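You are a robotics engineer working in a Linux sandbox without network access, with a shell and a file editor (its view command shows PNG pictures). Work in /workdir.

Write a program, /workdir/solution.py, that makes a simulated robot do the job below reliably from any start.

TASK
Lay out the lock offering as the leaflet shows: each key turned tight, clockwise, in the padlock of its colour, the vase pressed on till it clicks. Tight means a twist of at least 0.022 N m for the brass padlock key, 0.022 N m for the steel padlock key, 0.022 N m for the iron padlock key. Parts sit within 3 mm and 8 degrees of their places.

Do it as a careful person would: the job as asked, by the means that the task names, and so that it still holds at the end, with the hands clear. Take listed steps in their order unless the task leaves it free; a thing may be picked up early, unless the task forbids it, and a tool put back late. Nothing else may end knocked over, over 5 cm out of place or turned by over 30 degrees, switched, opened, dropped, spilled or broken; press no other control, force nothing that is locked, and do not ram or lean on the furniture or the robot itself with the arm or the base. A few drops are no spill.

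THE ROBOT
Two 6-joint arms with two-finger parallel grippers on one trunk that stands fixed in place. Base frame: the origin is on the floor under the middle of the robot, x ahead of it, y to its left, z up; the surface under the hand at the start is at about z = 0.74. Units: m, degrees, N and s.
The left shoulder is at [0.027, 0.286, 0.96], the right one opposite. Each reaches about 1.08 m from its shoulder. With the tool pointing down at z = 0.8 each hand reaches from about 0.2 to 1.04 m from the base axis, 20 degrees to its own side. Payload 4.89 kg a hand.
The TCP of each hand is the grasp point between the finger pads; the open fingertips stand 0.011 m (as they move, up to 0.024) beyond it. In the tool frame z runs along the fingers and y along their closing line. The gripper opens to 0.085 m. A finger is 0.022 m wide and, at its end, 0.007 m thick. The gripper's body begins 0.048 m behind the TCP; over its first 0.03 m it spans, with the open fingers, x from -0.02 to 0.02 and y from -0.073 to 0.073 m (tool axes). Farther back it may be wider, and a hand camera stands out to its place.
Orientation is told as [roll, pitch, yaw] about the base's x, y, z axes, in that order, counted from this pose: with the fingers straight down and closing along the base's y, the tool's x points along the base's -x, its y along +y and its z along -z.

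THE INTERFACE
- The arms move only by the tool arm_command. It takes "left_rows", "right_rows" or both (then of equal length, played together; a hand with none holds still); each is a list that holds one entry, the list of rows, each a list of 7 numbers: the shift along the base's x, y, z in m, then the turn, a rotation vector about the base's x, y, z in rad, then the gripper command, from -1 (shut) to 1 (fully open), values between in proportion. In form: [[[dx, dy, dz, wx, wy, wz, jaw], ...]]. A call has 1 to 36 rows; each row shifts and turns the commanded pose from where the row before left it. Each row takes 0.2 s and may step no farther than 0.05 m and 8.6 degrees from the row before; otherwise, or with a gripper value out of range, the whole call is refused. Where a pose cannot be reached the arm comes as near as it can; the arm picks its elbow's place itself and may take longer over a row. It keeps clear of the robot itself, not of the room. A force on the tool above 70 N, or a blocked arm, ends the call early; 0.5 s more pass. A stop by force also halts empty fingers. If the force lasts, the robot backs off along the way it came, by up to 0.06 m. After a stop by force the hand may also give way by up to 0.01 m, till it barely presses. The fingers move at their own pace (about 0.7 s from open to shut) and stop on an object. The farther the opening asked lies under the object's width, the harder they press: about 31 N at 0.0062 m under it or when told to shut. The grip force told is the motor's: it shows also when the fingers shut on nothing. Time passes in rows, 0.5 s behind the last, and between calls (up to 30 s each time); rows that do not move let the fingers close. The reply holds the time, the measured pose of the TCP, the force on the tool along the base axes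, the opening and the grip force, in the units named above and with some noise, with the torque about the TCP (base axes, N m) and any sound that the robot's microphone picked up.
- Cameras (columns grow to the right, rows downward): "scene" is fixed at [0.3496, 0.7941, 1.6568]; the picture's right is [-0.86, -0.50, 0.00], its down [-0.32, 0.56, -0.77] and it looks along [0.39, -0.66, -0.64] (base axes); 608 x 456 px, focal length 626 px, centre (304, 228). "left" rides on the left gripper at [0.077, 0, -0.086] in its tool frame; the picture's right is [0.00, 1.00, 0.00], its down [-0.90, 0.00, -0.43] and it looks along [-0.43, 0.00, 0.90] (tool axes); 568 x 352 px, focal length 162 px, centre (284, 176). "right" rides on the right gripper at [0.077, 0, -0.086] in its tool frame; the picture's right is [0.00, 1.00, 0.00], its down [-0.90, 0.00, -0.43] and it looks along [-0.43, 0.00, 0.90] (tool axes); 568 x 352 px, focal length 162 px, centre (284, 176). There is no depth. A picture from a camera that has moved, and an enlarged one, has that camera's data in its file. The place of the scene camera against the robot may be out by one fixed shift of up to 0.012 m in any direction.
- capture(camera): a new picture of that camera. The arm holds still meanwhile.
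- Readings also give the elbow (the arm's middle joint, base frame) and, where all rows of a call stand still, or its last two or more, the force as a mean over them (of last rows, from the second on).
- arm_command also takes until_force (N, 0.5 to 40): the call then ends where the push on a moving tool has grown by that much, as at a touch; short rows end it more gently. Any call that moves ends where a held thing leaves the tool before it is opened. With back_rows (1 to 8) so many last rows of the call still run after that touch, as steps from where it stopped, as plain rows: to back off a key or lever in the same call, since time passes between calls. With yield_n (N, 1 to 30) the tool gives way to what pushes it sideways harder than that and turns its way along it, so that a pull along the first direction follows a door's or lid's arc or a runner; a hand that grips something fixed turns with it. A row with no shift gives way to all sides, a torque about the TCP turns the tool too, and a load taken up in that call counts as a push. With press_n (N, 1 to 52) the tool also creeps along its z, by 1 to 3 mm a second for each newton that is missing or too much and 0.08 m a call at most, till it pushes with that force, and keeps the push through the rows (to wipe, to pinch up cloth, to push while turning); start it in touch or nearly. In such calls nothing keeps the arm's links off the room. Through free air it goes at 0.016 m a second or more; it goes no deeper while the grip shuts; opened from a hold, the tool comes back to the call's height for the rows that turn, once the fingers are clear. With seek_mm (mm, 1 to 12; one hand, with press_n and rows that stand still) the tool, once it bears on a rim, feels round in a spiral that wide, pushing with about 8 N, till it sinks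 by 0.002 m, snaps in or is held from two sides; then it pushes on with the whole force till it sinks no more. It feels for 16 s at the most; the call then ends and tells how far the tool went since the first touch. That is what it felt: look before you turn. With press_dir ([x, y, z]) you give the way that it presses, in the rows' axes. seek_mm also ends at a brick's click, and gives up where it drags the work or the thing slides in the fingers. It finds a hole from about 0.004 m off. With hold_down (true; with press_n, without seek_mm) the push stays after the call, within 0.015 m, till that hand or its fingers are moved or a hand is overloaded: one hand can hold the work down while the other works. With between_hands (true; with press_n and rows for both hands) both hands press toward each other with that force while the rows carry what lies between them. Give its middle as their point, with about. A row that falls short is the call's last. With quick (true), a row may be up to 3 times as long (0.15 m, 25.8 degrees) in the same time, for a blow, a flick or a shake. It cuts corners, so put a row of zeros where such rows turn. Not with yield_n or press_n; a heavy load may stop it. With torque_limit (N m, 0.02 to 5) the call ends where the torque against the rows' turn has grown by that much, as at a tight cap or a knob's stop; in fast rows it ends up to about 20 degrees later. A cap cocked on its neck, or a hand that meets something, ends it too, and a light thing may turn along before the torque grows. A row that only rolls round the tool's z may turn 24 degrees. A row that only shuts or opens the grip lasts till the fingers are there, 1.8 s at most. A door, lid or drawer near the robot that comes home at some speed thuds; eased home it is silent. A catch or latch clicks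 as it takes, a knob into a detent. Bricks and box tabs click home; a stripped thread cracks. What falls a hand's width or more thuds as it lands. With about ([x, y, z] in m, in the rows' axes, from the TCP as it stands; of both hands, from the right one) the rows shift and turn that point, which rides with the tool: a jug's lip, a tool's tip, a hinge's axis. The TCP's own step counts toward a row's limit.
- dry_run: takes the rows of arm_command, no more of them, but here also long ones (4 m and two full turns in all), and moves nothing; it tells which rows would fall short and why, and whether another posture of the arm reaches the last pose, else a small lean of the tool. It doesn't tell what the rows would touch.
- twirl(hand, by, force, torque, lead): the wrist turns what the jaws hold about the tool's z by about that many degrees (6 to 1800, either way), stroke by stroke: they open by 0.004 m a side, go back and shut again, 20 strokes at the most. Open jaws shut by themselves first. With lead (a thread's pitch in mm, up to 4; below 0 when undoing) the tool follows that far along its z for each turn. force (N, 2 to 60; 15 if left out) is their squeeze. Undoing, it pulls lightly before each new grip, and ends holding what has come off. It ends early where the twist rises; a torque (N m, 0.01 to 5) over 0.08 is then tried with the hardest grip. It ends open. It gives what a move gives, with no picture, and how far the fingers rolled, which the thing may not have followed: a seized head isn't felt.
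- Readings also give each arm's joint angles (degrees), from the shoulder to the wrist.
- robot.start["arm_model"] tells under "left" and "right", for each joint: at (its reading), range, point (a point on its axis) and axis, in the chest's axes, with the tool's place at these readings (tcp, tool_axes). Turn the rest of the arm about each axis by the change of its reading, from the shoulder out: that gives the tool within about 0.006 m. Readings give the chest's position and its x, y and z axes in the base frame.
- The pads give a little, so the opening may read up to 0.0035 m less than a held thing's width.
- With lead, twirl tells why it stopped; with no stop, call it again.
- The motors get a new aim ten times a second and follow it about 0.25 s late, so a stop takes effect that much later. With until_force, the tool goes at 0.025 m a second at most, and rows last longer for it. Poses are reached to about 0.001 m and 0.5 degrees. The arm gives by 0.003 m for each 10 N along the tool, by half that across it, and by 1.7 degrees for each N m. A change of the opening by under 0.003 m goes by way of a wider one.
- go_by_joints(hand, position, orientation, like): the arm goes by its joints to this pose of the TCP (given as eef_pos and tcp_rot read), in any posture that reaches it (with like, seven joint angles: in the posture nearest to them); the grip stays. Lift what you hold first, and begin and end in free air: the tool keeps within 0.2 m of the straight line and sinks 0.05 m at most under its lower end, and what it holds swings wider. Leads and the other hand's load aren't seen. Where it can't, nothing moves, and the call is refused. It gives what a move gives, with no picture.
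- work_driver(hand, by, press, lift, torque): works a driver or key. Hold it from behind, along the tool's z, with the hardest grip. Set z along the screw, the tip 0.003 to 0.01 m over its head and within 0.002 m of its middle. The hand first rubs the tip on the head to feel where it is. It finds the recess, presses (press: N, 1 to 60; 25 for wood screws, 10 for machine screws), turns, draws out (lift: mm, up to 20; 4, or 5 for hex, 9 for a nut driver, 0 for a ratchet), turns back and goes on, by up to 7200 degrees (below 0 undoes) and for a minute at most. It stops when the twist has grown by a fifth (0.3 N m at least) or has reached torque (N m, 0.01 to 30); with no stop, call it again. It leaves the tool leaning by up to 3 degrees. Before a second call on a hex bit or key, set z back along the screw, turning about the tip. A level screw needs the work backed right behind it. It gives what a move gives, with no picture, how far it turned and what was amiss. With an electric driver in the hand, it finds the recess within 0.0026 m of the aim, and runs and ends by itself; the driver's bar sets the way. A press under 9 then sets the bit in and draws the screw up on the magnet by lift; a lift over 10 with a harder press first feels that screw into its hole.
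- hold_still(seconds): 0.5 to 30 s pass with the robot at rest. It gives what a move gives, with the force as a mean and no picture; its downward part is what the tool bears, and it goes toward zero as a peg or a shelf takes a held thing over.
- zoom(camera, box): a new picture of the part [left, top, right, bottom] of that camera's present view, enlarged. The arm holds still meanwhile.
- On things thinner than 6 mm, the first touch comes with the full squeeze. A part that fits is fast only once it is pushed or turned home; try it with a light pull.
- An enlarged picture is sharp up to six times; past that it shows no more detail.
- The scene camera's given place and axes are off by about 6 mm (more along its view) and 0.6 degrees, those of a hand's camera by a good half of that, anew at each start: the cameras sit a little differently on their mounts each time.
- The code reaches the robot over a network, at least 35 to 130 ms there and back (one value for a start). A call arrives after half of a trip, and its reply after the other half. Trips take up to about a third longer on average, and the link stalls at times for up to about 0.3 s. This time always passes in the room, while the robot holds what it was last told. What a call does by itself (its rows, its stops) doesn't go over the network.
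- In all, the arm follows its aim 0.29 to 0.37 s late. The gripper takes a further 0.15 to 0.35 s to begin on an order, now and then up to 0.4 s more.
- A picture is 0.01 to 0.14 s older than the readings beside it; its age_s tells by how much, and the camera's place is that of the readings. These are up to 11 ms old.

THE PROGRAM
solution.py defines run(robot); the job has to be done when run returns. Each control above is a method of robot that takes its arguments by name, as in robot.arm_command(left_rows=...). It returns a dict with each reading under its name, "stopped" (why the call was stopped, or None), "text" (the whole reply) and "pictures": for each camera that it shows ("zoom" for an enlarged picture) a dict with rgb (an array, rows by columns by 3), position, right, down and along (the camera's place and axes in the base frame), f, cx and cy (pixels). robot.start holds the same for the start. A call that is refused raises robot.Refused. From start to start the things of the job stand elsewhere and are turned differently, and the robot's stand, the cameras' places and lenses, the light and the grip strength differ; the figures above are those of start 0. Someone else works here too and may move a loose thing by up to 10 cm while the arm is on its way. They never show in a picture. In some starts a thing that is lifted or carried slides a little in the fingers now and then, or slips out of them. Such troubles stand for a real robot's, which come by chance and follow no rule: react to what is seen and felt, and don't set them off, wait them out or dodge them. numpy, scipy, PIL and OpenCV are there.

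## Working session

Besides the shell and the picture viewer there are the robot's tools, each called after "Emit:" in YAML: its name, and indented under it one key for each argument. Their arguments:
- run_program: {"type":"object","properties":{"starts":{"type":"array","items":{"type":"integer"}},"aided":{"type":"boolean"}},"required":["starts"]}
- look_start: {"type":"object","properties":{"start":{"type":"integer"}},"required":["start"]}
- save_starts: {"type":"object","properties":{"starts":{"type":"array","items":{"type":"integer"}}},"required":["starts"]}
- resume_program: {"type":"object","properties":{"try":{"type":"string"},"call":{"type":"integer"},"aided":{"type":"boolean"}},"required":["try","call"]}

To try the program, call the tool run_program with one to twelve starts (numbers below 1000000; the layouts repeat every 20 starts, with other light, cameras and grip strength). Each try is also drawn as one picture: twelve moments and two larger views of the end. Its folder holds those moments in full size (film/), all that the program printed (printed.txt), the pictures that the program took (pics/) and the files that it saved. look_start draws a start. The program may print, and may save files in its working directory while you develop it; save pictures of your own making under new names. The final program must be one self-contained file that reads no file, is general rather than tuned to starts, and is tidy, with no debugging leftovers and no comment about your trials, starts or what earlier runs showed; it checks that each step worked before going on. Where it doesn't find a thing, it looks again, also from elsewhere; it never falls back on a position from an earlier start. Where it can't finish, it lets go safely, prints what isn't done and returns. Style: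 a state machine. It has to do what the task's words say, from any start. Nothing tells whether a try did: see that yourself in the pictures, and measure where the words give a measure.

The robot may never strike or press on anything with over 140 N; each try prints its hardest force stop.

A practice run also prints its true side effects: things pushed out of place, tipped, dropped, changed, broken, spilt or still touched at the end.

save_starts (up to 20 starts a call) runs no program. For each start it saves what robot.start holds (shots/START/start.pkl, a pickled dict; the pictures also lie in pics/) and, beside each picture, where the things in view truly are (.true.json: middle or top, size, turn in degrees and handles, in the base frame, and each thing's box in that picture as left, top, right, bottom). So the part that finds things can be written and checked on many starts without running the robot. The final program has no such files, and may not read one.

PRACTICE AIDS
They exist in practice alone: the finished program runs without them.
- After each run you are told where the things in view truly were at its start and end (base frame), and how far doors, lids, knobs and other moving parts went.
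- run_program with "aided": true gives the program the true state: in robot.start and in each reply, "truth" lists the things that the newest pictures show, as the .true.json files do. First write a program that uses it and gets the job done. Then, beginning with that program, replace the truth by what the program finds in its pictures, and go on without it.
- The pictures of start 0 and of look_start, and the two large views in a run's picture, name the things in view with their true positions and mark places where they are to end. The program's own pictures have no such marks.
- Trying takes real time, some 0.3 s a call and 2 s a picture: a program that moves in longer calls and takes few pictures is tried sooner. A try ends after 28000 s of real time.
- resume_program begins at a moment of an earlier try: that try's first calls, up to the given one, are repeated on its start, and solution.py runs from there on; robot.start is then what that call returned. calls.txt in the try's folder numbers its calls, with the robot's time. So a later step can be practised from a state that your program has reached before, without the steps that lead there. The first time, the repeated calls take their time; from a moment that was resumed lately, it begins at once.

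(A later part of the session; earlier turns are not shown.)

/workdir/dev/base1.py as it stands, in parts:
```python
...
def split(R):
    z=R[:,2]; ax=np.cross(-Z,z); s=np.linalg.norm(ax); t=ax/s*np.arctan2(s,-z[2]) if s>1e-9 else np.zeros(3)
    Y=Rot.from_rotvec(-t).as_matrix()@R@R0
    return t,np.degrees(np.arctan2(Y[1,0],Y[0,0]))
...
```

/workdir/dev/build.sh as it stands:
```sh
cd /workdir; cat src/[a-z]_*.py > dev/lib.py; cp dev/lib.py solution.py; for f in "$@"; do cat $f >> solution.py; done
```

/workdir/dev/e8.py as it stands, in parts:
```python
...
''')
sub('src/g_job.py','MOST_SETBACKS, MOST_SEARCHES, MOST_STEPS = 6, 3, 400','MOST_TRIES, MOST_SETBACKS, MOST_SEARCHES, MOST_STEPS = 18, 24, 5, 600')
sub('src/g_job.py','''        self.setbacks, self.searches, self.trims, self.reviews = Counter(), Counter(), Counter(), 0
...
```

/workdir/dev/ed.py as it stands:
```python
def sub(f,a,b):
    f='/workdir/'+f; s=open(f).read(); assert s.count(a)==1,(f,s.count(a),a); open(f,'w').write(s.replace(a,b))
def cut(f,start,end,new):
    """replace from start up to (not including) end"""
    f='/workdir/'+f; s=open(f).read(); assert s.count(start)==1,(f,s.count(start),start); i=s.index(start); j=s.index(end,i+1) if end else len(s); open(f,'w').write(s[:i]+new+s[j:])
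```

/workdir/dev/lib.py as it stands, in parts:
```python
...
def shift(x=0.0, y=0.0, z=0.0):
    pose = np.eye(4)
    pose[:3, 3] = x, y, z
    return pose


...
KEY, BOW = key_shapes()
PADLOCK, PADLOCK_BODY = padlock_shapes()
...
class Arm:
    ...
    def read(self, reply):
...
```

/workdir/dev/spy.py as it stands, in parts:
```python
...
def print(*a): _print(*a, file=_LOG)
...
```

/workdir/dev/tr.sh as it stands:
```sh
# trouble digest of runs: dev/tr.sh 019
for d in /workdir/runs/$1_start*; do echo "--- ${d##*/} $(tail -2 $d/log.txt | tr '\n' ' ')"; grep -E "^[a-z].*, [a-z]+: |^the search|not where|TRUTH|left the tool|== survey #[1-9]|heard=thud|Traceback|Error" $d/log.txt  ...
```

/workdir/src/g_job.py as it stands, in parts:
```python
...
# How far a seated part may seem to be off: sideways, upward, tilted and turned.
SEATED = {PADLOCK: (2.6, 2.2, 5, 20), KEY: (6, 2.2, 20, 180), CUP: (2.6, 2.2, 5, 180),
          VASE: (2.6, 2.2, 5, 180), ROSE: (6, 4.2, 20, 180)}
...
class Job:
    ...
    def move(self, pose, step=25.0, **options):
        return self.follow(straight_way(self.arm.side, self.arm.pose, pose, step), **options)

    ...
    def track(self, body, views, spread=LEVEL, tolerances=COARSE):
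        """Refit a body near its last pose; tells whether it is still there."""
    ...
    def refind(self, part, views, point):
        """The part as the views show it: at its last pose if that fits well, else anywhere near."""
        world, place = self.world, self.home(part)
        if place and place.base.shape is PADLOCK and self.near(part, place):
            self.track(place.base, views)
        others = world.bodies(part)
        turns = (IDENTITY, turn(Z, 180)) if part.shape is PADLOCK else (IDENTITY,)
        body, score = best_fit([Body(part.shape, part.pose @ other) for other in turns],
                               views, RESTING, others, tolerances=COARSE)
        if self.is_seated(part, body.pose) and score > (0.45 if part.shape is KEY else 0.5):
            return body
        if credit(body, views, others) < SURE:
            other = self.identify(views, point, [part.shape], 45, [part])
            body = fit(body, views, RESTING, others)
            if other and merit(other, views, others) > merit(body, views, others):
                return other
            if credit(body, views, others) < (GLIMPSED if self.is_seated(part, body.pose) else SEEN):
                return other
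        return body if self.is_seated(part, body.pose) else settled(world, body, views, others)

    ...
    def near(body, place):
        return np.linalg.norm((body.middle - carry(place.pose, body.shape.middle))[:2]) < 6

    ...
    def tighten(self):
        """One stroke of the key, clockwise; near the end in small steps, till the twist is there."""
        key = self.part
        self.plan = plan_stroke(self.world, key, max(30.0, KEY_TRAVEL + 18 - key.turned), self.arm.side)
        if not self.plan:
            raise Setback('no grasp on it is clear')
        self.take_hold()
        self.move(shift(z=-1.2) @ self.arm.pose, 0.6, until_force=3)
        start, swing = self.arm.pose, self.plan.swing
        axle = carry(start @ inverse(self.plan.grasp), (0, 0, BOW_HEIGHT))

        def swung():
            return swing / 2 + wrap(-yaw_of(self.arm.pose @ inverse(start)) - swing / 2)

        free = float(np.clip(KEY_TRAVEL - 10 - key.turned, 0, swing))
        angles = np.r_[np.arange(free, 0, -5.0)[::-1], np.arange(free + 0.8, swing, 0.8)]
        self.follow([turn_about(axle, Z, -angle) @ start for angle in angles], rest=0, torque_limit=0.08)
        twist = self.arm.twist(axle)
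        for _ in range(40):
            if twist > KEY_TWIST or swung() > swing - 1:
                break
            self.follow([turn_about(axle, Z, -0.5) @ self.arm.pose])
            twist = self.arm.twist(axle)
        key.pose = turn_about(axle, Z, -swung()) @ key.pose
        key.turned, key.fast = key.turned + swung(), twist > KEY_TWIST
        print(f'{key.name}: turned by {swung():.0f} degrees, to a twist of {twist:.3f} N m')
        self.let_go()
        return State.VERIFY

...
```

Emit:
run_program:
  starts: [184,185,186,198,183,187,191,192,194,195,197,199]
  aided: true

```text
start 184: the program ran to its end; ended at 1318 s after 684 calls; force stops 0; side effects: none; picture: runs/031_start184/film.png
truly, at the start (base frame, m): copper lock dish middle [0.8, 0.069, 0.769], turned -90.0 degrees; brass padlock middle [0.861, 0.35, 0.755], turned -48.0 degrees; steel padlock middle [0.702, 0.297, 0.758], turned -50.0 degrees; iron padlock middle [0.586, 0.062, 0.749], turned 176.0 degrees; kumkum cup middle [0.955, -0.194, 0.754], turned 112.0 degrees; turmeric cup middle [0.734, -0.234, 0.754], turned -6.0 degrees; rice cup middle [0.563, -0.234, 0.754], turned 150.0 degrees; pink rose middle [0.672, -0.117, 0.775], turned 88.0 degrees; brass padlock key middle [0.891, -0.126, 0.775], turned -90.0 degrees; steel padlock key middle [0.891, -0.171, 0.775], turned -90.0 degrees; iron padlock key middle [0.891, -0.081, 0.775], turned -90.0 degrees; brass bud vase middle [0.787, -0.256, 0.761], turned 131.0 degrees
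truly, at the end (base frame, m): copper lock dish middle [0.8, 0.069, 0.769], turned -90.0 degrees; brass padlock middle [0.857, 0.068, 0.776], turned -1.0 degrees; steel padlock middle [0.772, 0.118, 0.776], turned 121.0 degrees; iron padlock middle [0.771, 0.02, 0.776], turned -119.0 degrees; kumkum cup middle [0.831, 0.123, 0.781], turned 78.0 degrees; turmeric cup middle [0.831, 0.014, 0.781], turned -100.0 degrees; rice cup middle [0.737, 0.069, 0.781], turned 149.0 degrees; pink rose middle [0.8, 0.068, 0.817], turned 103.0 degrees; brass padlock key middle [0.847, 0.068, 0.795], turned 180.0 degrees; steel padlock key middle [0.777, 0.109, 0.795], turned 120.0 degrees; iron padlock key middle [0.776, 0.028, 0.795], turned 62.0 degrees; brass bud vase middle [0.8, 0.069, 0.792], turned 131.0 degrees
The lock offering is laid out. calls 683 t 1318 cpu 79

start 185: the program ran to its end; ended at 1104 s after 635 calls; force stops 0; side effects: none; picture: runs/031_start185/film.png
truly, at the start (base frame, m): copper lock dish middle [0.74, -0.078, 0.769], turned -90.0 degrees; brass padlock middle [0.531, 0.05, 0.749], turned 115.0 degrees; steel padlock middle [0.743, 0.15, 0.758], turned -131.0 degrees; iron padlock middle [0.663, 0.156, 0.758], turned -121.0 degrees; kumkum cup middle [0.668, -0.28, 0.763], turned -175.0 degrees; turmeric cup middle [0.56, -0.239, 0.754], turned -164.0 degrees; rice cup middle [0.658, -0.379, 0.754], turned -152.0 degrees; pink rose middle [0.54, -0.101, 0.766], turned 153.0 degrees; brass padlock key middle [0.833, -0.273, 0.775], turned -90.0 degrees; steel padlock key middle [0.833, -0.318, 0.775], turned -90.0 degrees; iron padlock key middle [0.833, -0.228, 0.775], turned -90.0 degrees; brass bud vase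 middle [0.809, -0.397, 0.761], turned -8.0 degrees; blue felt board middle [0.74, -0.078, 0.754], turned -90.0 degrees
truly, at the end (base frame, m): copper lock dish middle [0.738, -0.076, 0.769], turned -91.0 degrees; brass padlock middle [0.794, -0.077, 0.776], turned -2.0 degrees; steel padlock middle [0.709, -0.026, 0.776], turned 120.0 degrees; iron padlock middle [0.709, -0.125, 0.776], turned -119.0 degrees; kumkum cup middle [0.771, -0.022, 0.781], turned -176.0 degrees; turmeric cup middle [0.769, -0.131, 0.781], turned -165.0 degrees; rice cup middle [0.675, -0.074, 0.781], turned -153.0 degrees; pink rose middle [0.738, -0.076, 0.817], turned 158.0 degrees; brass padlock key middle [0.784, -0.076, 0.795], turned 179.0 degrees; steel padlock key middle [0.714, -0.035, 0.795], turned 121.0 degrees; iron padlock key middle [0.713, -0.116, 0.795], turned 61.0 degrees; brass bud vase middle [0.738, -0.076, 0.792], turned -9.0 degrees
The lock offering is laid out. calls 634 t 1104 cpu 62

start 186: the program ran to its end; ended at 1272 s after 691 calls; force stops 0; side effects: none; picture: runs/031_start186/film.png
truly, at the start (base frame, m): copper lock dish middle [0.835, -0.035, 0.769], turned -90.0 degrees; brass padlock middle [0.734, 0.172, 0.758], turned 99.0 degrees; steel padlock middle [0.813, 0.145, 0.758], turned 110.0 degrees; iron padlock middle [0.788, 0.247, 0.754], turned 7.0 degrees; kumkum cup middle [0.762, -0.295, 0.763], turned -157.0 degrees; turmeric cup middle [0.656, -0.23, 0.754], turned -153.0 degrees; rice cup middle [0.744, -0.357, 0.754], turned -141.0 degrees; pink rose middle [1.011, -0.307, 0.766], turned -23.0 degrees; brass padlock key middle [0.927, -0.23, 0.775], turned -90.0 degrees; steel padlock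 key middle [0.927, -0.275, 0.775], turned -90.0 degrees; iron padlock key middle [0.927, -0.185, 0.775], turned -90.0 degrees; brass bud vase middle [0.891, -0.256, 0.769], turned 101.0 degrees
truly, at the end (base frame, m): copper lock dish middle [0.834, -0.034, 0.769], turned -90.0 degrees; brass padlock middle [0.89, -0.034, 0.776], turned -1.0 degrees; steel padlock middle [0.806, 0.016, 0.776], turned 120.0 degrees; iron padlock middle [0.805, -0.082, 0.776], turned -120.0 degrees; kumkum cup middle [0.866, 0.02, 0.781], turned -90.0 degrees; turmeric cup middle [0.865, -0.088, 0.781], turned -154.0 degrees; rice cup middle [0.771, -0.033, 0.781], turned -140.0 degrees; pink rose middle [0.833, -0.034, 0.817], turned -24.0 degrees; brass padlock key middle [0.881, -0.034, 0.795], turned -180.0 degrees; steel padlock key middle [0.811, 0.007, 0.795], turned 121.0 degrees; iron padlock key middle [0.81, -0.074, 0.795], turned 60.0 degrees; brass bud vase middle [0.834, -0.034, 0.792], turned 100.0 degrees
The lock offering is laid out. calls 690 t 1272 cpu 66

start 198: the program ran to its end; ended at 1325 s after 703 calls; force stops 0; side effects: none; picture: runs/031_start198/film.png
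truly, at the start (base frame, m): copper lock dish middle [0.685, 0.065, 0.769], turned -90.0 degrees; brass padlock middle [0.589, 0.348, 0.752], turned 57.0 degrees; steel padlock middle [0.486, 0.173, 0.749], turned 122.0 degrees; iron padlock middle [0.576, 0.215, 0.758], turned -11.0 degrees; kumkum cup middle [0.496, 0.104, 0.754], turned -3.0 degrees; turmeric cup middle [0.418, 0.053, 0.754], turned -144.0 degrees; rice cup middle [0.685, -0.103, 0.763], turned 178.0 degrees; pink rose middle [0.641, -0.241, 0.766], turned -4.0 degrees; brass padlock key middle [0.777, -0.13, 0.775], turned -90.0 degrees; steel padlock key middle [0.777, -0.175, 0.775], turned -90.0 degrees; iron padlock key middle [0.777, -0.085, 0.775], turned -90.0 degrees; brass bud vase middle [0.858, -0.145, 0.751], turned 76.0 degrees; lock offering leaflet middle [0.939, 0.081, 0.873], turned -87.0 degrees; blue felt board middle [0.685, 0.065, 0.754], turned -90.0 degrees
truly, at the end (base frame, m): copper lock dish middle [0.685, 0.066, 0.769], turned -90.0 degrees; brass padlock middle [0.742, 0.066, 0.776], turned 1.0 degrees; steel padlock middle [0.656, 0.114, 0.776], turned 120.0 degrees; iron padlock middle [0.656, 0.017, 0.776], turned -120.0 degrees; kumkum cup middle [0.716, 0.12, 0.781], turned -3.0 degrees; turmeric cup middle [0.717, 0.011, 0.781], turned -143.0 degrees; rice cup middle [0.622, 0.065, 0.781], turned 180.0 degrees; pink rose middle [0.685, 0.066, 0.817], turned -8.0 degrees; brass padlock key middle [0.732, 0.066, 0.795], turned 1.0 degrees; steel padlock key middle [0.661, 0.106, 0.795], turned 121.0 degrees; iron padlock key middle [0.661, 0.025, 0.795], turned 59.0 degrees; brass bud vase middle [0.685, 0.066, 0.792], turned 66.0 degrees
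The lock offering is laid out. calls 702 t 1325 cpu 83

start 183: the program ran to its end; ended at 1108 s after 599 calls; force stops 0; side effects: none; picture: runs/031_start183/film.png
truly, at the start (base frame, m): copper lock dish middle [0.685, 0.115, 0.769], turned -90.0 degrees; brass padlock middle [0.8, 0.286, 0.758], turned 110.0 degrees; steel padlock middle [0.531, 0.342, 0.751], turned 179.0 degrees; iron padlock middle [0.709, 0.407, 0.749], turned -8.0 degrees; kumkum cup middle [0.456, 0.069, 0.754], turned -177.0 degrees; turmeric cup middle [0.703, -0.257, 0.754], turned 93.0 degrees; rice cup middle [0.423, -0.038, 0.754], turned 147.0 degrees; pink rose middle [0.626, -0.185, 0.766], turned -60.0 degrees; brass padlock key middle [0.777, -0.08, 0.775], turned -90.0 degrees; steel padlock key middle [0.777, -0.125, 0.775], turned -90.0 degrees; iron padlock key middle [0.777, -0.035, 0.775], turned -90.0 degrees; brass bud vase middle [0.76, -0.212, 0.761], turned 65.0 degrees; blue felt board middle [0.685, 0.115, 0.754], turned -90.0 degrees
truly, at the end (base frame, m): copper lock dish middle [0.683, 0.115, 0.769], turned -90.0 degrees; brass padlock middle [0.741, 0.115, 0.776], turned 1.0 degrees; steel padlock middle [0.654, 0.164, 0.776], turned 121.0 degrees; iron padlock middle [0.655, 0.065, 0.776], turned -120.0 degrees; kumkum cup middle [0.715, 0.17, 0.781], turned -177.0 degrees; turmeric cup middle [0.715, 0.061, 0.781], turned 94.0 degrees; rice cup middle [0.62, 0.115, 0.781], turned 147.0 degrees; pink rose middle [0.683, 0.115, 0.817], turned -72.0 degrees; brass padlock key middle [0.731, 0.115, 0.795], turned 2.0 degrees; steel padlock key middle [0.66, 0.155, 0.795], turned 122.0 degrees; iron padlock key middle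 [0.66, 0.074, 0.795], turned 61.0 degrees; brass bud vase middle [0.683, 0.115, 0.792], turned 67.0 degrees
The lock offering is laid out. calls 598 t 1108 cpu 58

start 187: the program ran to its end; ended at 1265 s after 670 calls; force stops 0; side effects: none; picture: runs/031_start187/film.png
truly, at the start (base frame, m): copper lock dish middle [0.78, 0.126, 0.769], turned -92.0 degrees; brass padlock middle [0.878, 0.313, 0.758], turned -7.0 degrees; steel padlock middle [0.778, 0.309, 0.758], turned 116.0 degrees; iron padlock middle [0.648, 0.319, 0.756], turned -30.0 degrees; kumkum cup middle [0.744, -0.247, 0.754], turned -75.0 degrees; turmeric cup middle [0.81, -0.06, 0.763], turned 15.0 degrees; rice cup middle [0.597, 0.141, 0.754], turned -45.0 degrees; pink rose middle [0.699, -0.136, 0.775], turned 164.0 degrees; brass padlock key middle [0.866, -0.072, 0.775], turned -92.0 degrees; steel padlock key middle [0.865, -0.117, 0.775], turned -92.0 degrees; iron padlock key middle [0.867, -0.027, 0.775], turned -92.0 degrees; brass bud vase middle [0.817, -0.212, 0.761], turned 47.0 degrees
truly, at the end (base frame, m): copper lock dish middle [0.78, 0.125, 0.769], turned -92.0 degrees; brass padlock middle [0.837, 0.123, 0.776], turned -2.0 degrees; steel padlock middle [0.753, 0.175, 0.776], turned 119.0 degrees; iron padlock middle [0.75, 0.077, 0.776], turned -122.0 degrees; kumkum cup middle [0.813, 0.18, 0.781], turned -62.0 degrees; turmeric cup middle [0.81, 0.07, 0.781], turned 14.0 degrees; rice cup middle [0.717, 0.127, 0.781], turned -43.0 degrees; pink rose middle [0.78, 0.126, 0.817], turned 156.0 degrees; brass padlock key middle [0.827, 0.123, 0.795], turned 179.0 degrees; steel padlock key middle [0.757, 0.167, 0.795],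 turned 117.0 degrees; iron padlock key middle [0.755, 0.085, 0.795], turned 56.0 degrees; brass bud vase middle [0.78, 0.125, 0.792], turned -13.0 degrees
The lock offering is laid out. calls 669 t 1264 cpu 74

start 191: the program ran to its end; ended at 1085 s after 584 calls; force stops 0; side effects: none; picture: runs/031_start191/film.png
truly, at the start (base frame, m): copper lock dish middle [0.691, 0.118, 0.769], turned -90.0 degrees; brass padlock middle [0.775, 0.36, 0.758], turned -66.0 degrees; steel padlock middle [0.616, 0.388, 0.759], turned -59.0 degrees; iron padlock middle [0.455, 0.07, 0.749], turned 118.0 degrees; kumkum cup middle [0.675, -0.258, 0.754], turned -175.0 degrees; turmeric cup middle [0.614, -0.085, 0.763], turned 22.0 degrees; rice cup middle [0.756, -0.213, 0.754], turned -120.0 degrees; pink rose middle [0.716, -0.057, 0.775], turned 100.0 degrees; brass padlock key middle [0.783, -0.077, 0.775], turned -90.0 degrees; steel padlock key middle [0.784, -0.122, 0.775], turned -90.0 degrees; iron padlock key middle [0.783, -0.032, 0.775], turned -90.0 degrees; brass bud vase middle [0.545, -0.096, 0.761], turned -167.0 degrees; blue felt board middle [0.691, 0.117, 0.754], turned -90.0 degrees
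truly, at the end (base frame, m): copper lock dish middle [0.691, 0.118, 0.769], turned -90.0 degrees; brass padlock middle [0.748, 0.117, 0.776], turned 0.0 degrees; steel padlock middle [0.663, 0.167, 0.776], turned 121.0 degrees; iron padlock middle [0.663, 0.068, 0.776], turned -120.0 degrees; kumkum cup middle [0.722, 0.172, 0.781], turned -175.0 degrees; turmeric cup middle [0.722, 0.062, 0.781], turned 23.0 degrees; rice cup middle [0.628, 0.118, 0.781], turned -119.0 degrees; pink rose middle [0.691, 0.116, 0.817], turned 92.0 degrees; brass padlock key middle [0.738, 0.117, 0.795], turned 180.0 degrees; steel padlock key middle [0.668, 0.158, 0.795], turned 121.0 degrees; iron padlock key middle [0.668, 0.077, 0.795], turned 60.0 degrees; brass bud vase middle [0.691, 0.118, 0.792], turned -167.0 degrees
The lock offering is laid out. calls 583 t 1085 cpu 69

start 192: the program ran to its end; ended at 1251 s after 704 calls; force stops 0; side effects: none; picture: runs/031_start192/film.png
truly, at the start (base frame, m): copper lock dish middle [0.685, 0.065, 0.769], turned -90.0 degrees; brass padlock middle [0.49, 0.239, 0.749], turned 22.0 degrees; steel padlock middle [0.786, 0.314, 0.758], turned -109.0 degrees; iron padlock middle [0.703, 0.298, 0.758], turned 17.0 degrees; kumkum cup middle [0.844, -0.197, 0.754], turned -116.0 degrees; turmeric cup middle [0.671, -0.248, 0.754], turned 93.0 degrees; rice cup middle [0.731, -0.261, 0.754], turned -10.0 degrees; pink rose middle [0.574, -0.228, 0.766], turned 32.0 degrees; brass padlock key middle [0.777, -0.13, 0.775], turned -90.0 degrees; steel padlock key middle [0.777, -0.175, 0.775], turned -90.0 degrees; iron padlock key middle [0.777, -0.085, 0.775], turned -90.0 degrees; brass bud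 vase middle [0.501, -0.049, 0.761], turned 141.0 degrees; blue felt board middle [0.685, 0.065, 0.754], turned -90.0 degrees; lock offering leaflet middle [0.938, 0.141, 0.873], turned -90.0 degrees
truly, at the end (base frame, m): copper lock dish middle [0.685, 0.066, 0.769], turned -90.0 degrees; brass padlock middle [0.742, 0.065, 0.776], turned -1.0 degrees; steel padlock middle [0.656, 0.115, 0.776], turned 121.0 degrees; iron padlock middle [0.657, 0.017, 0.776], turned -120.0 degrees; kumkum cup middle [0.716, 0.12, 0.781], turned 101.0 degrees; turmeric cup middle [0.716, 0.011, 0.781], turned 94.0 degrees; rice cup middle [0.623, 0.066, 0.781], turned 5.0 degrees; pink rose middle [0.685, 0.066, 0.817], turned 20.0 degrees; brass padlock key middle [0.732, 0.065, 0.795], turned 180.0 degrees; steel padlock key middle [0.661, 0.106, 0.795], turned 121.0 degrees; iron padlock key middle [0.662, 0.025, 0.795], turned 60.0 degrees; brass bud vase middle [0.685, 0.066, 0.792], turned 142.0 degrees
The lock offering is laid out. calls 703 t 1251 cpu 74

start 194: the program ran to its end; ended at 1172 s after 625 calls; force stops 0; side effects: none; picture: runs/031_start194/film.png
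truly, at the start (base frame, m): copper lock dish middle [0.735, 0.065, 0.769], turned -90.0 degrees; brass padlock middle [0.768, 0.248, 0.758], turned -99.0 degrees; steel padlock middle [0.693, 0.382, 0.749], turned 2.0 degrees; iron padlock middle [0.675, 0.27, 0.758], turned -91.0 degrees; kumkum cup middle [0.794, -0.248, 0.754], turned -77.0 degrees; turmeric cup middle [0.562, -0.266, 0.754], turned -71.0 degrees; rice cup middle [0.574, -0.114, 0.754], turned -92.0 degrees; pink rose middle [0.565, -0.197, 0.766], turned -169.0 degrees; brass padlock key middle [0.827, -0.13, 0.775], turned -90.0 degrees; steel padlock key middle [0.827, -0.175, 0.775], turned -90.0 degrees; iron padlock key middle [0.827, -0.085, 0.775], turned -90.0 degrees; brass bud vase middle [0.729, -0.249, 0.761], turned 166.0 degrees; blue felt board middle [0.735, 0.065, 0.754], turned -90.0 degrees; lock offering leaflet middle [1.006, 0.051, 0.873], turned -89.0 degrees
truly, at the end (base frame, m): copper lock dish middle [0.735, 0.065, 0.769], turned -90.0 degrees; brass padlock middle [0.792, 0.065, 0.776], turned -1.0 degrees; steel padlock middle [0.706, 0.114, 0.776], turned 121.0 degrees; iron padlock middle [0.706, 0.015, 0.776], turned -120.0 degrees; kumkum cup middle [0.767, 0.12, 0.781], turned -77.0 degrees; turmeric cup middle [0.767, 0.011, 0.781], turned -70.0 degrees; rice cup middle [0.672, 0.065, 0.781], turned -107.0 degrees; pink rose middle [0.736, 0.066, 0.817], turned -157.0 degrees; brass padlock key middle [0.782, 0.065, 0.795], turned -179.0 degrees; steel padlock key middle [0.711, 0.105, 0.795], turned 121.0 degrees; iron padlock key middle [0.711, 0.024, 0.795], turned 59.0 degrees; brass bud vase middle [0.735, 0.065, 0.792], turned 167.0 degrees
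The lock offering is laid out. calls 624 t 1172 cpu 53

start 195: the program ran to its end; ended at 1153 s after 644 calls; force stops 0; side effects: none; picture: runs/031_start195/film.png
truly, at the start (base frame, m): copper lock dish middle [0.685, 0.015, 0.769], turned -90.0 degrees; brass padlock middle [0.742, 0.234, 0.758], turned -8.0 degrees; steel padlock middle [0.594, 0.274, 0.758], turned -149.0 degrees; iron padlock middle [0.559, 0.172, 0.758], turned 166.0 degrees; kumkum cup middle [0.579, -0.172, 0.763], turned 129.0 degrees; turmeric cup middle [0.457, -0.227, 0.754], turned 163.0 degrees; rice cup middle [0.855, -0.247, 0.754], turned 9.0 degrees; pink rose middle [0.626, -0.319, 0.766], turned -99.0 degrees; brass padlock key middle [0.777, -0.18, 0.775], turned -90.0 degrees; steel padlock key middle [0.777, -0.225, 0.775], turned -90.0 degrees; iron padlock key middle [0.777, -0.135, 0.775], turned -90.0 degrees; brass bud vase middle [0.698, -0.291, 0.761], turned 24.0 degrees; blue felt board middle [0.685, 0.015, 0.754], turned -90.0 degrees
truly, at the end (base frame, m): copper lock dish middle [0.685, 0.015, 0.769], turned -90.0 degrees; brass padlock middle [0.742, 0.015, 0.776], turned 0.0 degrees; steel padlock middle [0.656, 0.064, 0.776], turned 121.0 degrees; iron padlock middle [0.656, -0.034, 0.776], turned -120.0 degrees; kumkum cup middle [0.717, 0.069, 0.781], turned 130.0 degrees; turmeric cup middle [0.716, -0.04, 0.781], turned 163.0 degrees; rice cup middle [0.622, 0.015, 0.781], turned 10.0 degrees; pink rose middle [0.685, 0.015, 0.817], turned -77.0 degrees; brass padlock key middle [0.732, 0.015, 0.795], turned 1.0 degrees; steel padlock key middle [0.661, 0.055, 0.795], turned 123.0 degrees; iron padlock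 key middle [0.661, -0.026, 0.795], turned 59.0 degrees; brass bud vase middle [0.685, 0.015, 0.792], turned 24.0 degrees
The lock offering is laid out. calls 643 t 1153 cpu 70

start 197: the program ran to its end; ended at 1818 s after 965 calls; force stops 0; side effects: none; picture: runs/031_start197/film.png
truly, at the start (base frame, m): copper lock dish middle [0.789, 0.06, 0.769], turned -91.0 degrees; brass padlock middle [0.897, 0.302, 0.758], turned -167.0 degrees; steel padlock middle [0.761, 0.296, 0.758], turned -105.0 degrees; iron padlock middle [0.566, 0.004, 0.749], turned -46.0 degrees; kumkum cup middle [0.568, 0.073, 0.754], turned -83.0 degrees; turmeric cup middle [0.613, -0.069, 0.754], turned -76.0 degrees; rice cup middle [0.664, -0.198, 0.763], turned 51.0 degrees; pink rose middle [0.848, -0.268, 0.766], turned 111.0 degrees; brass padlock key middle [0.879, -0.136, 0.775], turned -91.0 degrees; steel padlock key middle [0.878, -0.181, 0.775], turned -91.0 degrees; iron padlock key middle [0.879, -0.091, 0.775], turned -91.0 degrees; brass bud vase middle [0.687, -0.265, 0.761], turned -35.0 degrees
truly, at the end (base frame, m): copper lock dish middle [0.789, 0.059, 0.769], turned -90.0 degrees; brass padlock middle [0.846, 0.059, 0.776], turned 0.0 degrees; steel padlock middle [0.761, 0.109, 0.776], turned 120.0 degrees; iron padlock middle [0.759, 0.009, 0.776], turned -120.0 degrees; kumkum cup middle [0.821, 0.113, 0.781], turned -84.0 degrees; turmeric cup middle [0.82, 0.004, 0.781], turned -77.0 degrees; rice cup middle [0.726, 0.06, 0.781], turned 41.0 degrees; pink rose middle [0.788, 0.058, 0.817], turned -162.0 degrees; brass padlock key middle [0.836, 0.059, 0.795], turned 180.0 degrees; steel padlock key middle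 [0.766, 0.1, 0.795], turned 119.0 degrees; iron padlock key middle [0.764, 0.018, 0.795], turned 60.0 degrees; brass bud vase middle [0.789, 0.059, 0.792], turned -128.0 degrees
The lock offering is laid out. calls 964 t 1818 cpu 125

start 199: the program ran to its end; ended at 1056 s after 562 calls; force stops 0; side effects: none; picture: runs/031_start199/film.png
truly, at the start (base frame, m): copper lock dish middle [0.735, -0.035, 0.769], turned -90.0 degrees; brass padlock middle [0.527, -0.001, 0.749], turned -4.0 degrees; steel padlock middle [0.692, 0.142, 0.758], turned -141.0 degrees; iron padlock middle [0.517, 0.095, 0.749], turned 45.0 degrees; kumkum cup middle [0.812, -0.352, 0.754], turned -15.0 degrees; turmeric cup middle [0.739, -0.367, 0.754], turned -7.0 degrees; rice cup middle [0.526, -0.092, 0.754], turned -86.0 degrees; pink rose middle [0.582, -0.09, 0.766], turned 105.0 degrees; brass padlock key middle [0.827, -0.23, 0.775], turned -90.0 degrees; steel padlock key middle [0.827, -0.275, 0.775], turned -90.0 degrees; iron padlock key middle [0.827, -0.185, 0.775], turned -90.0 degrees; brass bud vase middle [0.902, -0.323, 0.761], turned 118.0 degrees; blue felt board middle [0.735, -0.035, 0.754], turned -90.0 degrees
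truly, at the end (base frame, m): copper lock dish middle [0.735, -0.034, 0.769], turned -90.0 degrees; brass padlock middle [0.791, -0.035, 0.776], turned 0.0 degrees; steel padlock middle [0.706, 0.015, 0.776], turned 120.0 degrees; iron padlock middle [0.706, -0.084, 0.776], turned -119.0 degrees; kumkum cup middle [0.766, 0.021, 0.781], turned -27.0 degrees; turmeric cup middle [0.766, -0.089, 0.781], turned -8.0 degrees; rice cup middle [0.672, -0.034, 0.781], turned -87.0 degrees; pink rose middle [0.735, -0.034, 0.817], turned 92.0 degrees; brass padlock key middle [0.782, -0.035, 0.795], turned 0.0 degrees; steel padlock key middle [0.711, 0.006, 0.795], turned 120.0 degrees; iron padlock key middle [0.711, -0.075, 0.795], turned 61.0 degrees; brass bud vase middle [0.735, -0.034, 0.792], turned 118.0 degrees
The lock offering is laid out. calls 561 t 1056 cpu 56
```

```bash
cd /workdir; sh dev/tr.sh 031 16 140
```

```text
--- 031_start183 The lock offering is laid out. calls 598 t 1108 cpu 58 
--- 031_start184 The lock offering is laid out. calls 683 t 1318 cpu 79 
      1    #440 stop=stopped in row 9 (right hand): the held thing left the tool; the commanded  heard=None F=[-0.2, 0.1, 0.2] M=[0.01, 0.03, 0.04] 
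      1 kumkum cup, pick: it slipped out of the fingers
      1    TRUTH turmeric cup [0.734, -0.233, 0.825] y-89.0 t85 -> [0.564, 0.0, 0.823] y-101.0 t4
--- 031_start185 The lock offering is laid out. calls 634 t 1104 cpu 62 
      1    TRUTH brass padlock [0.531, 0.05, 0.749] y115.0 t0 -> [0.479, 0.058, 0.749] y115.0 t0
      1 brass padlock, pick: the fingers closed to 0.0 mm
--- 031_start186 The lock offering is laid out. calls 690 t 1272 cpu 66 
      1    #160 stop=stopped in row 14 (left hand): the held thing left the tool; the commanded  heard=None F=[-0.2, 0.5, -0.4] M=[0.0, -0.03, 0.01]
      1 iron padlock, bring: it slipped out of the fingers
--- 031_start187 The lock offering is laid out. calls 669 t 1264 cpu 74 
      1    TRUTH brass padlock [0.878, 0.313, 0.758] y-7.0 t0 -> [0.825, 0.332, 0.758] y-4.0 t0
      1 brass padlock, pick: the fingers closed to 0.1 mm
      1 brass padlock: not where it was
      1 == survey #137 t=300 brass padlock
--- 031_start191 The lock offering is laid out. calls 583 t 1085 cpu 69 
--- 031_start192 The lock offering is laid out. calls 703 t 1251 cpu 74 
--- 031_start194 The lock offering is laid out. calls 624 t 1172 cpu 53 
--- 031_start195 The lock offering is laid out. calls 643 t 1153 cpu 70 
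--- 031_start197 The lock offering is laid out. calls 964 t 1818 cpu 125 
      1    TRUTH iron padlock [0.764, 0.01, 0.843] y-118.0 t3 -> [0.756, 0.011, 0.79] y-106.0 t4
      1    TRUTH iron padlock [0.756, 0.014, 0.791] y-106.0 t4 -> [0.757, 0.014, 0.781] y-105.0 t4
      1    TRUTH iron padlock [0.757, 0.014, 0.781] y-105.0 t4 -> [0.757, 0.014, 0.789] y-105.0 t4
      1    TRUTH iron padlock [0.755, 0.015, 0.792] y-106.0 t4 -> [0.756, 0.014, 0.781] y-105.0 t4
      1    TRUTH iron padlock [0.756, 0.014, 0.781] y-105.0 t4 -> [0.756, 0.014, 0.789] y-104.0 t4
      1    TRUTH iron padlock [0.756, 0.014, 0.792] y-104.0 t3 -> [0.756, 0.014, 0.781] y-104.0 t3
      1 iron key, tighten: the fingers met something
      1    TRUTH iron padlock [0.76, 0.013, 0.846] y-94.0 t2 -> [0.754, 0.012, 0.792] y-101.0 t7
      1    TRUTH iron padlock [0.753, 0.013, 0.792] y-101.0 t7 -> [0.753, 0.013, 0.781] y-100.0 t8
      1    TRUTH iron padlock [0.753, 0.013, 0.781] y-100.0 t8 -> [0.753, 0.013, 0.789] y-100.0 t8
      1    TRUTH iron padlock [0.752, 0.013, 0.792] y-100.0 t7 -> [0.752, 0.012, 0.781] y-100.0 t8
      1    TRUTH iron padlock [0.752, 0.012, 0.781] y-100.0 t8 -> [0.751, 0.013, 0.79] y-100.0 t8
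      1    TRUTH iron padlock [0.753, 0.013, 0.793] y-100.0 t7 -> [0.752, 0.013, 0.781] y-100.0 t7
      1    TRUTH iron padlock [0.755, 0.014, 0.791] y-88.0 t6 -> [0.756, 0.013, 0.781] y-89.0 t7
      1    TRUTH iron padlock [0.756, 0.013, 0.781] y-89.0 t7 -> [0.754, 0.013, 0.79] y-90.0 t7
      1    TRUTH iron padlock [0.755, 0.013, 0.792] y-89.0 t7 -> [0.756, 0.012, 0.781] y-89.0 t7
--- 031_start198 The lock offering is laid out. calls 702 t 1325 cpu 83 
      1 == survey #94 t=219 
--- 031_start199 The lock offering is laid out. calls 561 t 1056 cpu 56 
```

```bash
cd /workdir; python3 dev/story.py 031_start197 150 | cut -c1-520; grep -n -m1 "TRUTH iron" runs/031_start197/log.txt
```

```text
V (835.8,59.9,767.4) y0.9 t1.8 err [-0. -0.2 0.2] [ 2.0 t0] 
#167 steel key: [r 0.5 34.0,12,0.0,24.6 L16 ->t0.5] V (765.7,100.2,772.5) y118.2 t0.5 err [-0.1 -0.7 -0.4] [ -61.0 t0] TIGHTEN by 187 degrees, to a twist of 0.063 N m  V (765.6,100.7,766.8) y112.5 t0.5 err [-0.2 -0. -0.2] [ 113.0 t0] STRAIGHTEN  V (766.2,101.4,766.8) y119.6 t0.5 err [-0.6 0. -0.1] [ 120.0 t0] 
#286 brass key: [r 1.6 34.0,7,0.0,24.6 L17 ->t2.0] V (836.5,58.7,772.8) y1.6 t1.1 err [-0.2 -0.6 -0.1] [ 1.0 t0] TIGHTEN by 143 degrees, to a twist of 0.000 N m  V (836.3,59.5,772.5) y-142.3 t0.9 err [-0.5 -0.9 -0.4] [ -142.0 t0] TIGHTEN by 46 degrees, to a twist of 0.097 N m  V (836.5,59.9,766.6) y-7.7 t0.8 err [-0.6 -0.6 -0.5] [ -7.0 t0] STRAIGHTEN  V (836.9,58.9,766.4) y0.4 t2.3 err [-0.1 -0.7 -0.7] [ 0.0 t0] 
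#401 iron key: [r 0.5 34.0,12,0.0,24.6 L17 ->t0.3] r0.19 r0.23 V (764.6,20.4,774.6) y-119.6 t2.2 err [ 0.4 -0. 1.7] [ -119.0 t0] 
#441 iron key: [r 0.4 34.0,12,0.0,24.6 L13 ->t0.3] . V (759.8,22.6,772.2) y-116.5 t0.1 err [-3.2 2.6 -3.7] [ -107.0 t12] TIGHTEN !tighten: the fingers met something r0.46 V (759.5,20.8,776.7) y-107.8 t10.2 err [0.6 0.1 0.4] [ -107.0 t12] 
#502 iron key: [l 0.3 34.0,12,0.0,24.6 L5 ->t0.1] r0.43 r0.45 V (757.9,21.9,777.1) y-113.6 t13.9 err [0.1 0.1 0.5] [ -113.0 t14] 
#558 iron key: [l 0.3 34.0,12,0.0,24.6 L1 ->t0.1] r0.43 r0.50 V (756.7,21.9,777.1) y-107.2 t15.0 err [-0.6 -0. -0.6] [ -107.0 t15] 
#609 iron key: [l 0.2 34.0,12,0.0,24.6 L0 ->t0.1] !put: it stays 5.2 mm above its place . r0.44 r0.48 V (760.1,20.7,778.2) y-111.3 t12.3 err [0.3 0.2 1.8] [ -112.0 t11] V (835.8,59.0,767.2) y-0.4 t1.0 err [-0.1 -0.2 0.2] [ 0.0 t0] V (765.5,100.2,766.3) y119.7 t0.3 err [-0.4 -0.2 -0.7] [ 120.0 t0] . r0.62 V (759.1,20.7,770.7) y-107.0 t11.3 err [-0.3 -0.7 0.2] [ -107.0 t11] 
#695 iron padlock: [l 1.3 14.5,4,0.0,40 L11 ->t0.2] V (765.0,17.3,766.5) y-120.4 t0.4 err [ 0. -0.3 -0.4] [ -120.0 t0] 
#722 iron key: [l 0.3 34.0,12,0.0,24.6 L4 ->t0.4] !pick: it is not where it was V (765.1,17.3,772.6) y-125.4 t0.4 err [ 0.2 -0.7 -0.3] [ -126.0 t0] TIGHTEN by 183 degrees, to a twist of 0.103 N m  V (764.8,17.5,767.0) y-126.6 t0.5 err [-0.1 -0.5 0.1] [ -127.0 t0] STRAIGHTEN  V (763.6,18.1,767.0) y-120.0 t1.3 err [-0.2 -0.7 0. ] [ -120.0 t0] 
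#768 kumkum cup: [l 0.0 23,12,0.0,29.6 L0 ->t0.1] V (821.2,112.6,766.9) y59.5 t0.5 err [ 0.1 -0.3 -0.6] [ -84.0 t0] 
#796 turmeric cup: [l 0.0 23,12,0.0,29.6 L0 ->t0.2] V (819.5,3.9,767.0) y-60.5 t1.8 err [-0.3 -0.4 -0.5] [ -77.0 t0] 
#840 rice cup: [l 0.0 23,12,0.0,29.6 L0 ->t0.2] V (725.2,59.5,766.9) y179.5 t0.7 err [-0.6 -0.6 -0.6] [ 41.0 t0] 
#878 vase: [r 0.0 23,8,0.0,21 L0 ->t0.1] !pick: it slipped out of the fingers r0.71 V (685.3,-264.0,740.0) y-0.0 t0.0 err [ 0.3 -0. -0.5] [ -127.0 t0] 
#897 vase: [r 0.0 23,8,0.0,21 L0 ->t0.1] V (788.4,58.6,770.7) y-0.5 t0.4 err [-0.5 -0.5 -0.8] [ -128.0 t0] 
#926 rose: [r 0.5 43,12,0.0,35.6 L15 ->t0.4] V (788.4,58.2,789.4) y-2.2 t0.1 err [ 0.5 0.1 -1.1] [ -162.0 t4] 
The lock offering is laid out.
201:   TRUTH iron padlock [0.764, 0.01, 0.843] y-118.0 t3 -> [0.756, 0.011, 0.79] y-106.0 t4
```

```bash
cd /workdir; awk '/== prepare #401/,/== prepare #502/' runs/031_start197/log.txt | cut -c1-175; ls runs/031_start197/dbg | awk -F_ '$1>=400 && $1<=502' | tr '\n' ' '
```

```text
== prepare #401 t=718 iron key
   plan right cost 0.5 hold 34.0,12,0.0,24.6 lean 17 swing 0 to (765.4,19.2,772.2) yaw -119.4 tilt 0.3 cpu 0.0
== pick #401 t=718 iron key
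   track key True 0.77 d [ 0.4 -0.3 -0.1] -0.4 err [ 1.2 -0.5 -0.4] [iro
    (881.3,-91.3,836.4) yaw 88.7 tilt 1.7  err [ 0.7 -0.2 -0.5] [iron padlock key yaw -91.0 tilt 1] w 25.0
== bring #418 t=749 iron key
   load 0.58 d [ 1.5  2.4 -0.7] rot [-4.8  3.5  0.7] err [-0.4 -1.1 -0.5] [iron padlock key yaw -119.0 tilt 6]
   track padlock True 0.83 d [-0.2 -0.4 -0. ] 0.1 err [-0.8 -0.9 -0.5] [iro
    (764.6,21.1,842.5) yaw -118.8 tilt 5.5  err [-0.4 -1.1 -0.5] [iron padlock key yaw -119.0 tilt 6] w 24.4
== put #421 t=751 iron key
   load 0.60 d [-0.6  0.4  0.1] rot [-0.2 -0.7  0.4] err [ 0.4 -0.5 -0.3] [iron padlock key yaw -119.0 tilt 2]
   track padlock True 0.80 d [ 0.1  0.  -0. ] -0.0 err [-0.6 -0.9 -0.6] [iro
   #429 stop=stopped in row 15 (right hand): the force on the tool changed by as much as heard=None F=[0.2, -0.8, 0.9] M=[-0.01, 0.05, 0.0] z=0.817 w=0.0244
== verify #431 t=769 iron key
   track dish True 0.73 d [ 0.  -0.  -0.1] 0.0 err [ 0.4 -0.1  0.1] [cop
   track padlock True 0.65 d [0.1 1.  0.1] 0.8 err [-0.3  0.  -0.5] [iro
   recognise [765.  19. 795.] key 0.19
   recognise [717.  58. 769.] key 0.23
   judge 0.58
    (764.6,20.4,774.6) yaw -119.6 tilt 2.2  err [ 0.4 -0.   1.7] [iron padlock key yaw -119.0 tilt 0] w 85.3
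== prepare #441 t=790 iron key
   plan right cost 0.4 hold 34.0,12,0.0,24.6 lean 13 swing 0 to (765.4,19.8,772.2) yaw -118.5 tilt 0.3 cpu 0.1
== pick #441 t=790 iron key
   track key True 0.62 d [-2.3  0.5  0. ] -0.2 err [-1.8  0.4  1.7] [iro
    (762.2,21.7,839.0) yaw -119.8 tilt 2.4  err [-2.   0.2  2.1] [iron padlock key yaw -119.0 tilt 0] w 24.9
== bring #452 t=817 iron key
   load 0.52 d [-3.9  0.1  1.7] rot [-0.2 -6.7 -0.7] err [-1.1 -0.3  1.4] [iron padlock key yaw -118.0 tilt 3]
   track padlock True 0.42 d [-5.5  2.7 -0. ] 12.0 err [ -6.9   2.9 -67.6] [
    (769.4,18.4,841.5) yaw -118.1 tilt 6.9  err [-1.1 -0.3  1.4] [iron padlock key yaw -118.0 tilt 3] w 24.9
== put #455 t=818 iron key
   TRUTH iron padlock [0.764, 0.01, 0.843] y-118.0 t3 -> [0.756, 0.011, 0.79] y-106.0 t4
   load 0.53 d [-0.4 -0.   0.7] rot [ 0.1  0.6 -0.1] err [ 0.4 -0.   0.4] [iron padlock key yaw -107.0 tilt 4]
   track padlock False 0.14 d [0. 0. 0.] 0.0 err [  1.1   1.9 -14.6] [
   TRUTH iron padlock [0.756, 0.014, 0.791] y-106.0 t4 -> [0.757, 0.014, 0.781] y-105.0 t4
   #460 stop=stopped in row 11 (right hand): the force on the tool changed by as much as heard=None F=[0.9, -0.8, 0.3] M=[0.0, 0.01, -0.02] z=0.8253 w=0.0249
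   TRUTH iron padlock [0.757, 0.014, 0.781] y-105.0 t4 -> [0.757, 0.014, 0.789] y-105.0 t4
   load 0.45 d [-0.5  0.2  0.4] rot [-0.7  0.2 -0.2] err [ 1.1 -0.2 -0.4] [iron padlock key yaw -107.0 tilt 4]
   track padlock False 0.12 d [0. 0. 0.] 0.0 err [  2.1  -1.1 -16.6] [
   TRUTH iron padlock [0.755, 0.015, 0.792] y-106.0 t4 -> [0.756, 0.014, 0.781] y-105.0 t4
   #471 stop=stopped in row 12 (right hand): the force on the tool changed by as much as heard=None F=[0.5, 0.2, 1.0] M=[0.02, -0.04, 0.0] z=0.8253 w=0.0249
   TRUTH iron padlock [0.756, 0.014, 0.781] y-105.0 t4 -> [0.756, 0.014, 0.789] y-104.0 t4
   load 0.46 d [ 0.2 -0.   0.7] rot [0.5 0.5 0.2] err [ 1.3 -0.3 -0.7] [iron padlock key yaw -107.0 tilt 4]
   track padlock False 0.17 d [0. 0. 0.] 0.0 err [  2.1  -0.1 -15.6] [
   TRUTH iron padlock [0.756, 0.014, 0.792] y-104.0 t3 -> [0.756, 0.014, 0.781] y-104.0 t3
   #481 stop=stopped in row 12 (right hand): the force on the tool changed by as much as heard=None F=[0.6, -0.3, 0.7] M=[0.07, -0.02, -0.01] z=0.825 w=0.0249
== verify #484 t=879 iron key
   track dish True 0.69 d [-0.2  0.1  0.1] 0.0 err [ 0.2 -0.   0.2] [cop
   track padlock False 0.19 d [0. 0. 0.] 0.0 err [-1.   2.  -4.5] [iro
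   recognise [760.  22. 795.] None 0.00
   judge 0.38
iron key: 4.1 mm off, 0.8 mm up, tilted 9.4, turned -10.1
    (759.8,22.6,772.2) yaw -116.5 tilt 0.1  err [-3.2  2.6 -3.7] [iron padlock key yaw -107.0 tilt 12] w 84.9
== tighten #488 t=885 iron key
   track padlock True 0.42 d [ 2.   0.3 -0. ] 3.8 err [ 1.7  2.1 -4.5] [iro
   #497 stop=stopped in row 4 (right hand): the force on the tool changed by as much as  heard=None F=[-0.3, -0.6, 0.2] M=[-0.01, 0.04, -0.01] z=0.8453 w=0.0154
iron key, tighten: the fingers met something
== recover #497 t=900 iron key
== verify #498 t=903 iron key
   track dish True 0.73 d [-0.  -0.1  0.2] -0.0 err [ 0.2 -0.1  0.4] [cop
   track padlock False 0.19 d [0. 0. 0.] 0.0 err [ 1.7  2.  -4.3] [iro
   recognise [762.  23. 795.] key 0.46
   judge 0.60
    (759.5,20.8,776.7) yaw -107.8 tilt 10.2  err [0.6 0.1 0.4] [iron padlock key yaw -107.0 tilt 12] w 85.1
== prepare #502 t=910 iron key
0401_068.jpg 0401_069.jpg 0401_070.jpg 0404_071.jpg 0420_072.jpg 0421_073.jpg 0423_074.jpg 0423_075.jpg 0435_076.jpg 0435_077.jpg 0441_078.jpg 0441_079.jpg 0441_080.jpg 0443_081.jpg 0454_082.jpg 0455_083.jpg 0457_084.jpg 0457_085.jpg 0465_086.jpg 0465_087.jpg 0465_088.jpg 0475_089.jpg 0475_090.jpg 0475_091.jpg 0488_092.jpg 0488_093.jpg 0488_094.jpg 0488_095.jpg 0490_096.jpg 0502_097.jpg 0502_098.jpg 0502_099.jpg 0502_100.jpg 
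```

```bash
cd /workdir; python3 - <<'E'
import re,glob,numpy as np,collections
D=collections.defaultdict(list); bad=[]
for f in sorted(glob.glob('runs/02[3-9]_*/log.txt')+glob.glob('runs/03*/log.txt')+glob.glob('runs/029*/printed.txt')):
    L=open(f).read().splitlines(); prev=cur=None
    for i,l in enumerate(L):
        m=re.match(r'([a-z ]+): ([\d.]+) mm off, (-?[\d.]+) mm up, tilted ([\d.]+)',l)
        if m: D[m[1] if 'key' in m[1] else m[1].split()[-1]].append([float(x) for x in m.groups()[1:]])
        m=re.match(r'== (\w+) #(\d+)',l)
        if m: prev,cur=cur,m[1]
        if cur=='verify' and 'track padlock False' in l: bad.append((f.split('/')[1],l[:60]))
for k,v in D.items():
    v=np.array(v); print(k,len(v),'off',np.percentile(v[:,0],[50,99,100]).round(1),'up',np.percentile(v[:,1],[0,1,50,99,100]).round(1),'tilt',np.percentile(v[:,2],[50,99,100]).round(1))
print(bad)
E
grep -h -B1 -A1 -E "^[a-z]+ key: " /dev/null; python3 - <<'E'
# puts after which the part was judged not seated although the truth has it seated
import re,glob
for f in sorted(glob.glob('/workdir/runs/02[3-9]_*/log.txt')+glob.glob('/workdir/runs/03*/log.txt')):
    B=re.split(r'(?m)^(?=== )',open(f).read())
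    for a,b,c in zip(B,B[1:],B[2:]):
        if a.startswith(('== put','== tighten','== straighten')) and b.startswith('== verify') and 'mm off' not in b:
            last=b.strip().splitlines()[-1]
            m=re.match(r'\s+\(([-\d.]+),([-\d.]+),([-\d.]+)\) yaw \S+ tilt (\S+)',last)
            if m and float(m[3])>762 and float(m[4])<30: print(f.split('/')[-2],b.splitlines()[0][3:],re.sub(r'\s+',' ',last)[:120])
E
```

```text
padlock 484 off [0.6 1.1 1.3] up [-1.3 -1.  -0.5  0.   0.2] tilt [0.5 2.5 2.8]
cup 156 off [0.6 1.1 1.1] up [-1.5 -0.9 -0.4  0.1  0.2] tilt [1.4 2.8 3. ]
vase 51 off [0.1 0.4 0.4] up [-0.8 -0.8 -0.3  0.2  0.2] tilt [0.6 1.  1.1]
rose 50 off [1.3 2.7 2.7] up [-1.1 -0.9  0.1  1.4  1.4] tilt [4.6 7.5 7.8]
brass key 114 off [0.3 0.8 1.1] up [-0.2 -0.2  0.3  1.1  1.1] tilt [1.6 3.9 4.1]
iron key 103 off [0.3 1.7 4.1] up [-0.8 -0.7  0.4  1.7  2. ] tilt [2.1 3.6 9.4]
steel key 98 off [0.2 0.5 0.6] up [-0.6 -0.3  0.5  1.3  1.4] tilt [2.  3.6 3.6]
[('031_start197', '   track padlock False 0.19 d [0. 0. 0.] 0.0 err [-1.   2.  '), ('031_start197', '   track padlock False 0.19 d [0. 0. 0.] 0.0 err [ 1.7  2.  '), ('031_start197', '   track padlock False 0.19 d [0. 0. 0.] 0.0 err [-1.6 -0.3 '), ('031_start197', '   track padlock False 0.17 d [0. 0. 0.] 0.0 err [-0.1 -0.1 '), ('031_start197', '   track padlock False 0.19 d [0. 0. 0.] 0.0 err [-3.4 -0.9 '), ('031_start197', '   track padlock False 0.16 d [0. 0. 0.] 0.0 err [-3.3 -0.9 ')]
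023_start2 verify #1301 t=2548 iron key  (614.6,-12.3,774.3) yaw -115.8 tilt 7.0 err [0.9 0.1 1.2] [iron padlock key yaw -121.0 tilt 0] w 85.4
031_start197 verify #431 t=769 iron key  (764.6,20.4,774.6) yaw -119.6 tilt 2.2 err [ 0.4 -0. 1.7] [iron padlock key yaw -119.0 tilt 0] w 85.3
031_start197 verify #548 t=1002 iron key  (757.9,21.9,777.1) yaw -113.6 tilt 13.9 err [0.1 0.1 0.5] [iron padlock key yaw -113.0 tilt 14] w 84.7
031_start197 verify #599 t=1107 iron key  (756.7,21.9,777.1) yaw -107.2 tilt 15.0 err [-0.6 -0. -0.6] [iron padlock key yaw -107.0 tilt 15] w 85.2
```

```bash
cd /workdir/dev; cat > e10.py <<'E'
from ed import *
sub('src/g_job.py','KEY: (6, 2.2, 20, 180)','KEY: (6, 4.5, 20, 180)')
sub('src/g_job.py','''        if place and place.base.shape is PADLOCK and self.near(part, place):
            self.track(place.base, views)
''','''        if place and part.shape is KEY and self.near(part, place) and not self.track(place.base, views):
            self.doubted.append(place.base)
''')
sub('src/g_job.py','self.move(shift(z=-1.2) @ self.arm.pose, 0.6, until_force=3)','self.move(shift(z=-6) @ self.arm.pose, 0.6, until_force=3)')
sub('src/g_job.py','''        """One stroke of the key, clockwise; near the end in small steps, till the twist is there."""''','''        """Press the key home and give it one stroke clockwise; near the end in small steps, till the
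        twist is there."""''')
E
python3 e10.py; cd ..; sh dev/build.sh dev/spy.py; python3 dev/lint.py | tail -1; awk '/== search/,/== prepare/' runs/031_start198/log.txt | grep -E "recognise|==|TRUTH" | cut -c1-100 | head -30
```

```text
2277 lines; >110: 0 >120: []
== search #36 t=68 
   recognise [ 695. -109.  760.] cup 0.80
   recognise [ 655. -254.  760.] rose 0.59
   recognise [431.  40. 760.] cup 0.81
   recognise [474. 179. 760.] padlock 0.71
   recognise [596. 215. 760.] padlock 0.73
   recognise [606. 355. 760.] padlock 0.69
   recognise [506.  90. 760.] cup 0.71
   recognise [604. 194. 760.] vase 0.19
   recognise [596. 215. 771.] None 0.00
   recognise [ 838. -149.  760.] vase 0.24
   recognise [ 843. -147.  762.] vase 0.24
   recognise [422. -37. 760.] None 0.00
== survey #94 t=219 
== search #111 t=249 
   recognise [ 847. -131.  760.] vase 0.68
== prepare #116 t=261 steel padlock
```

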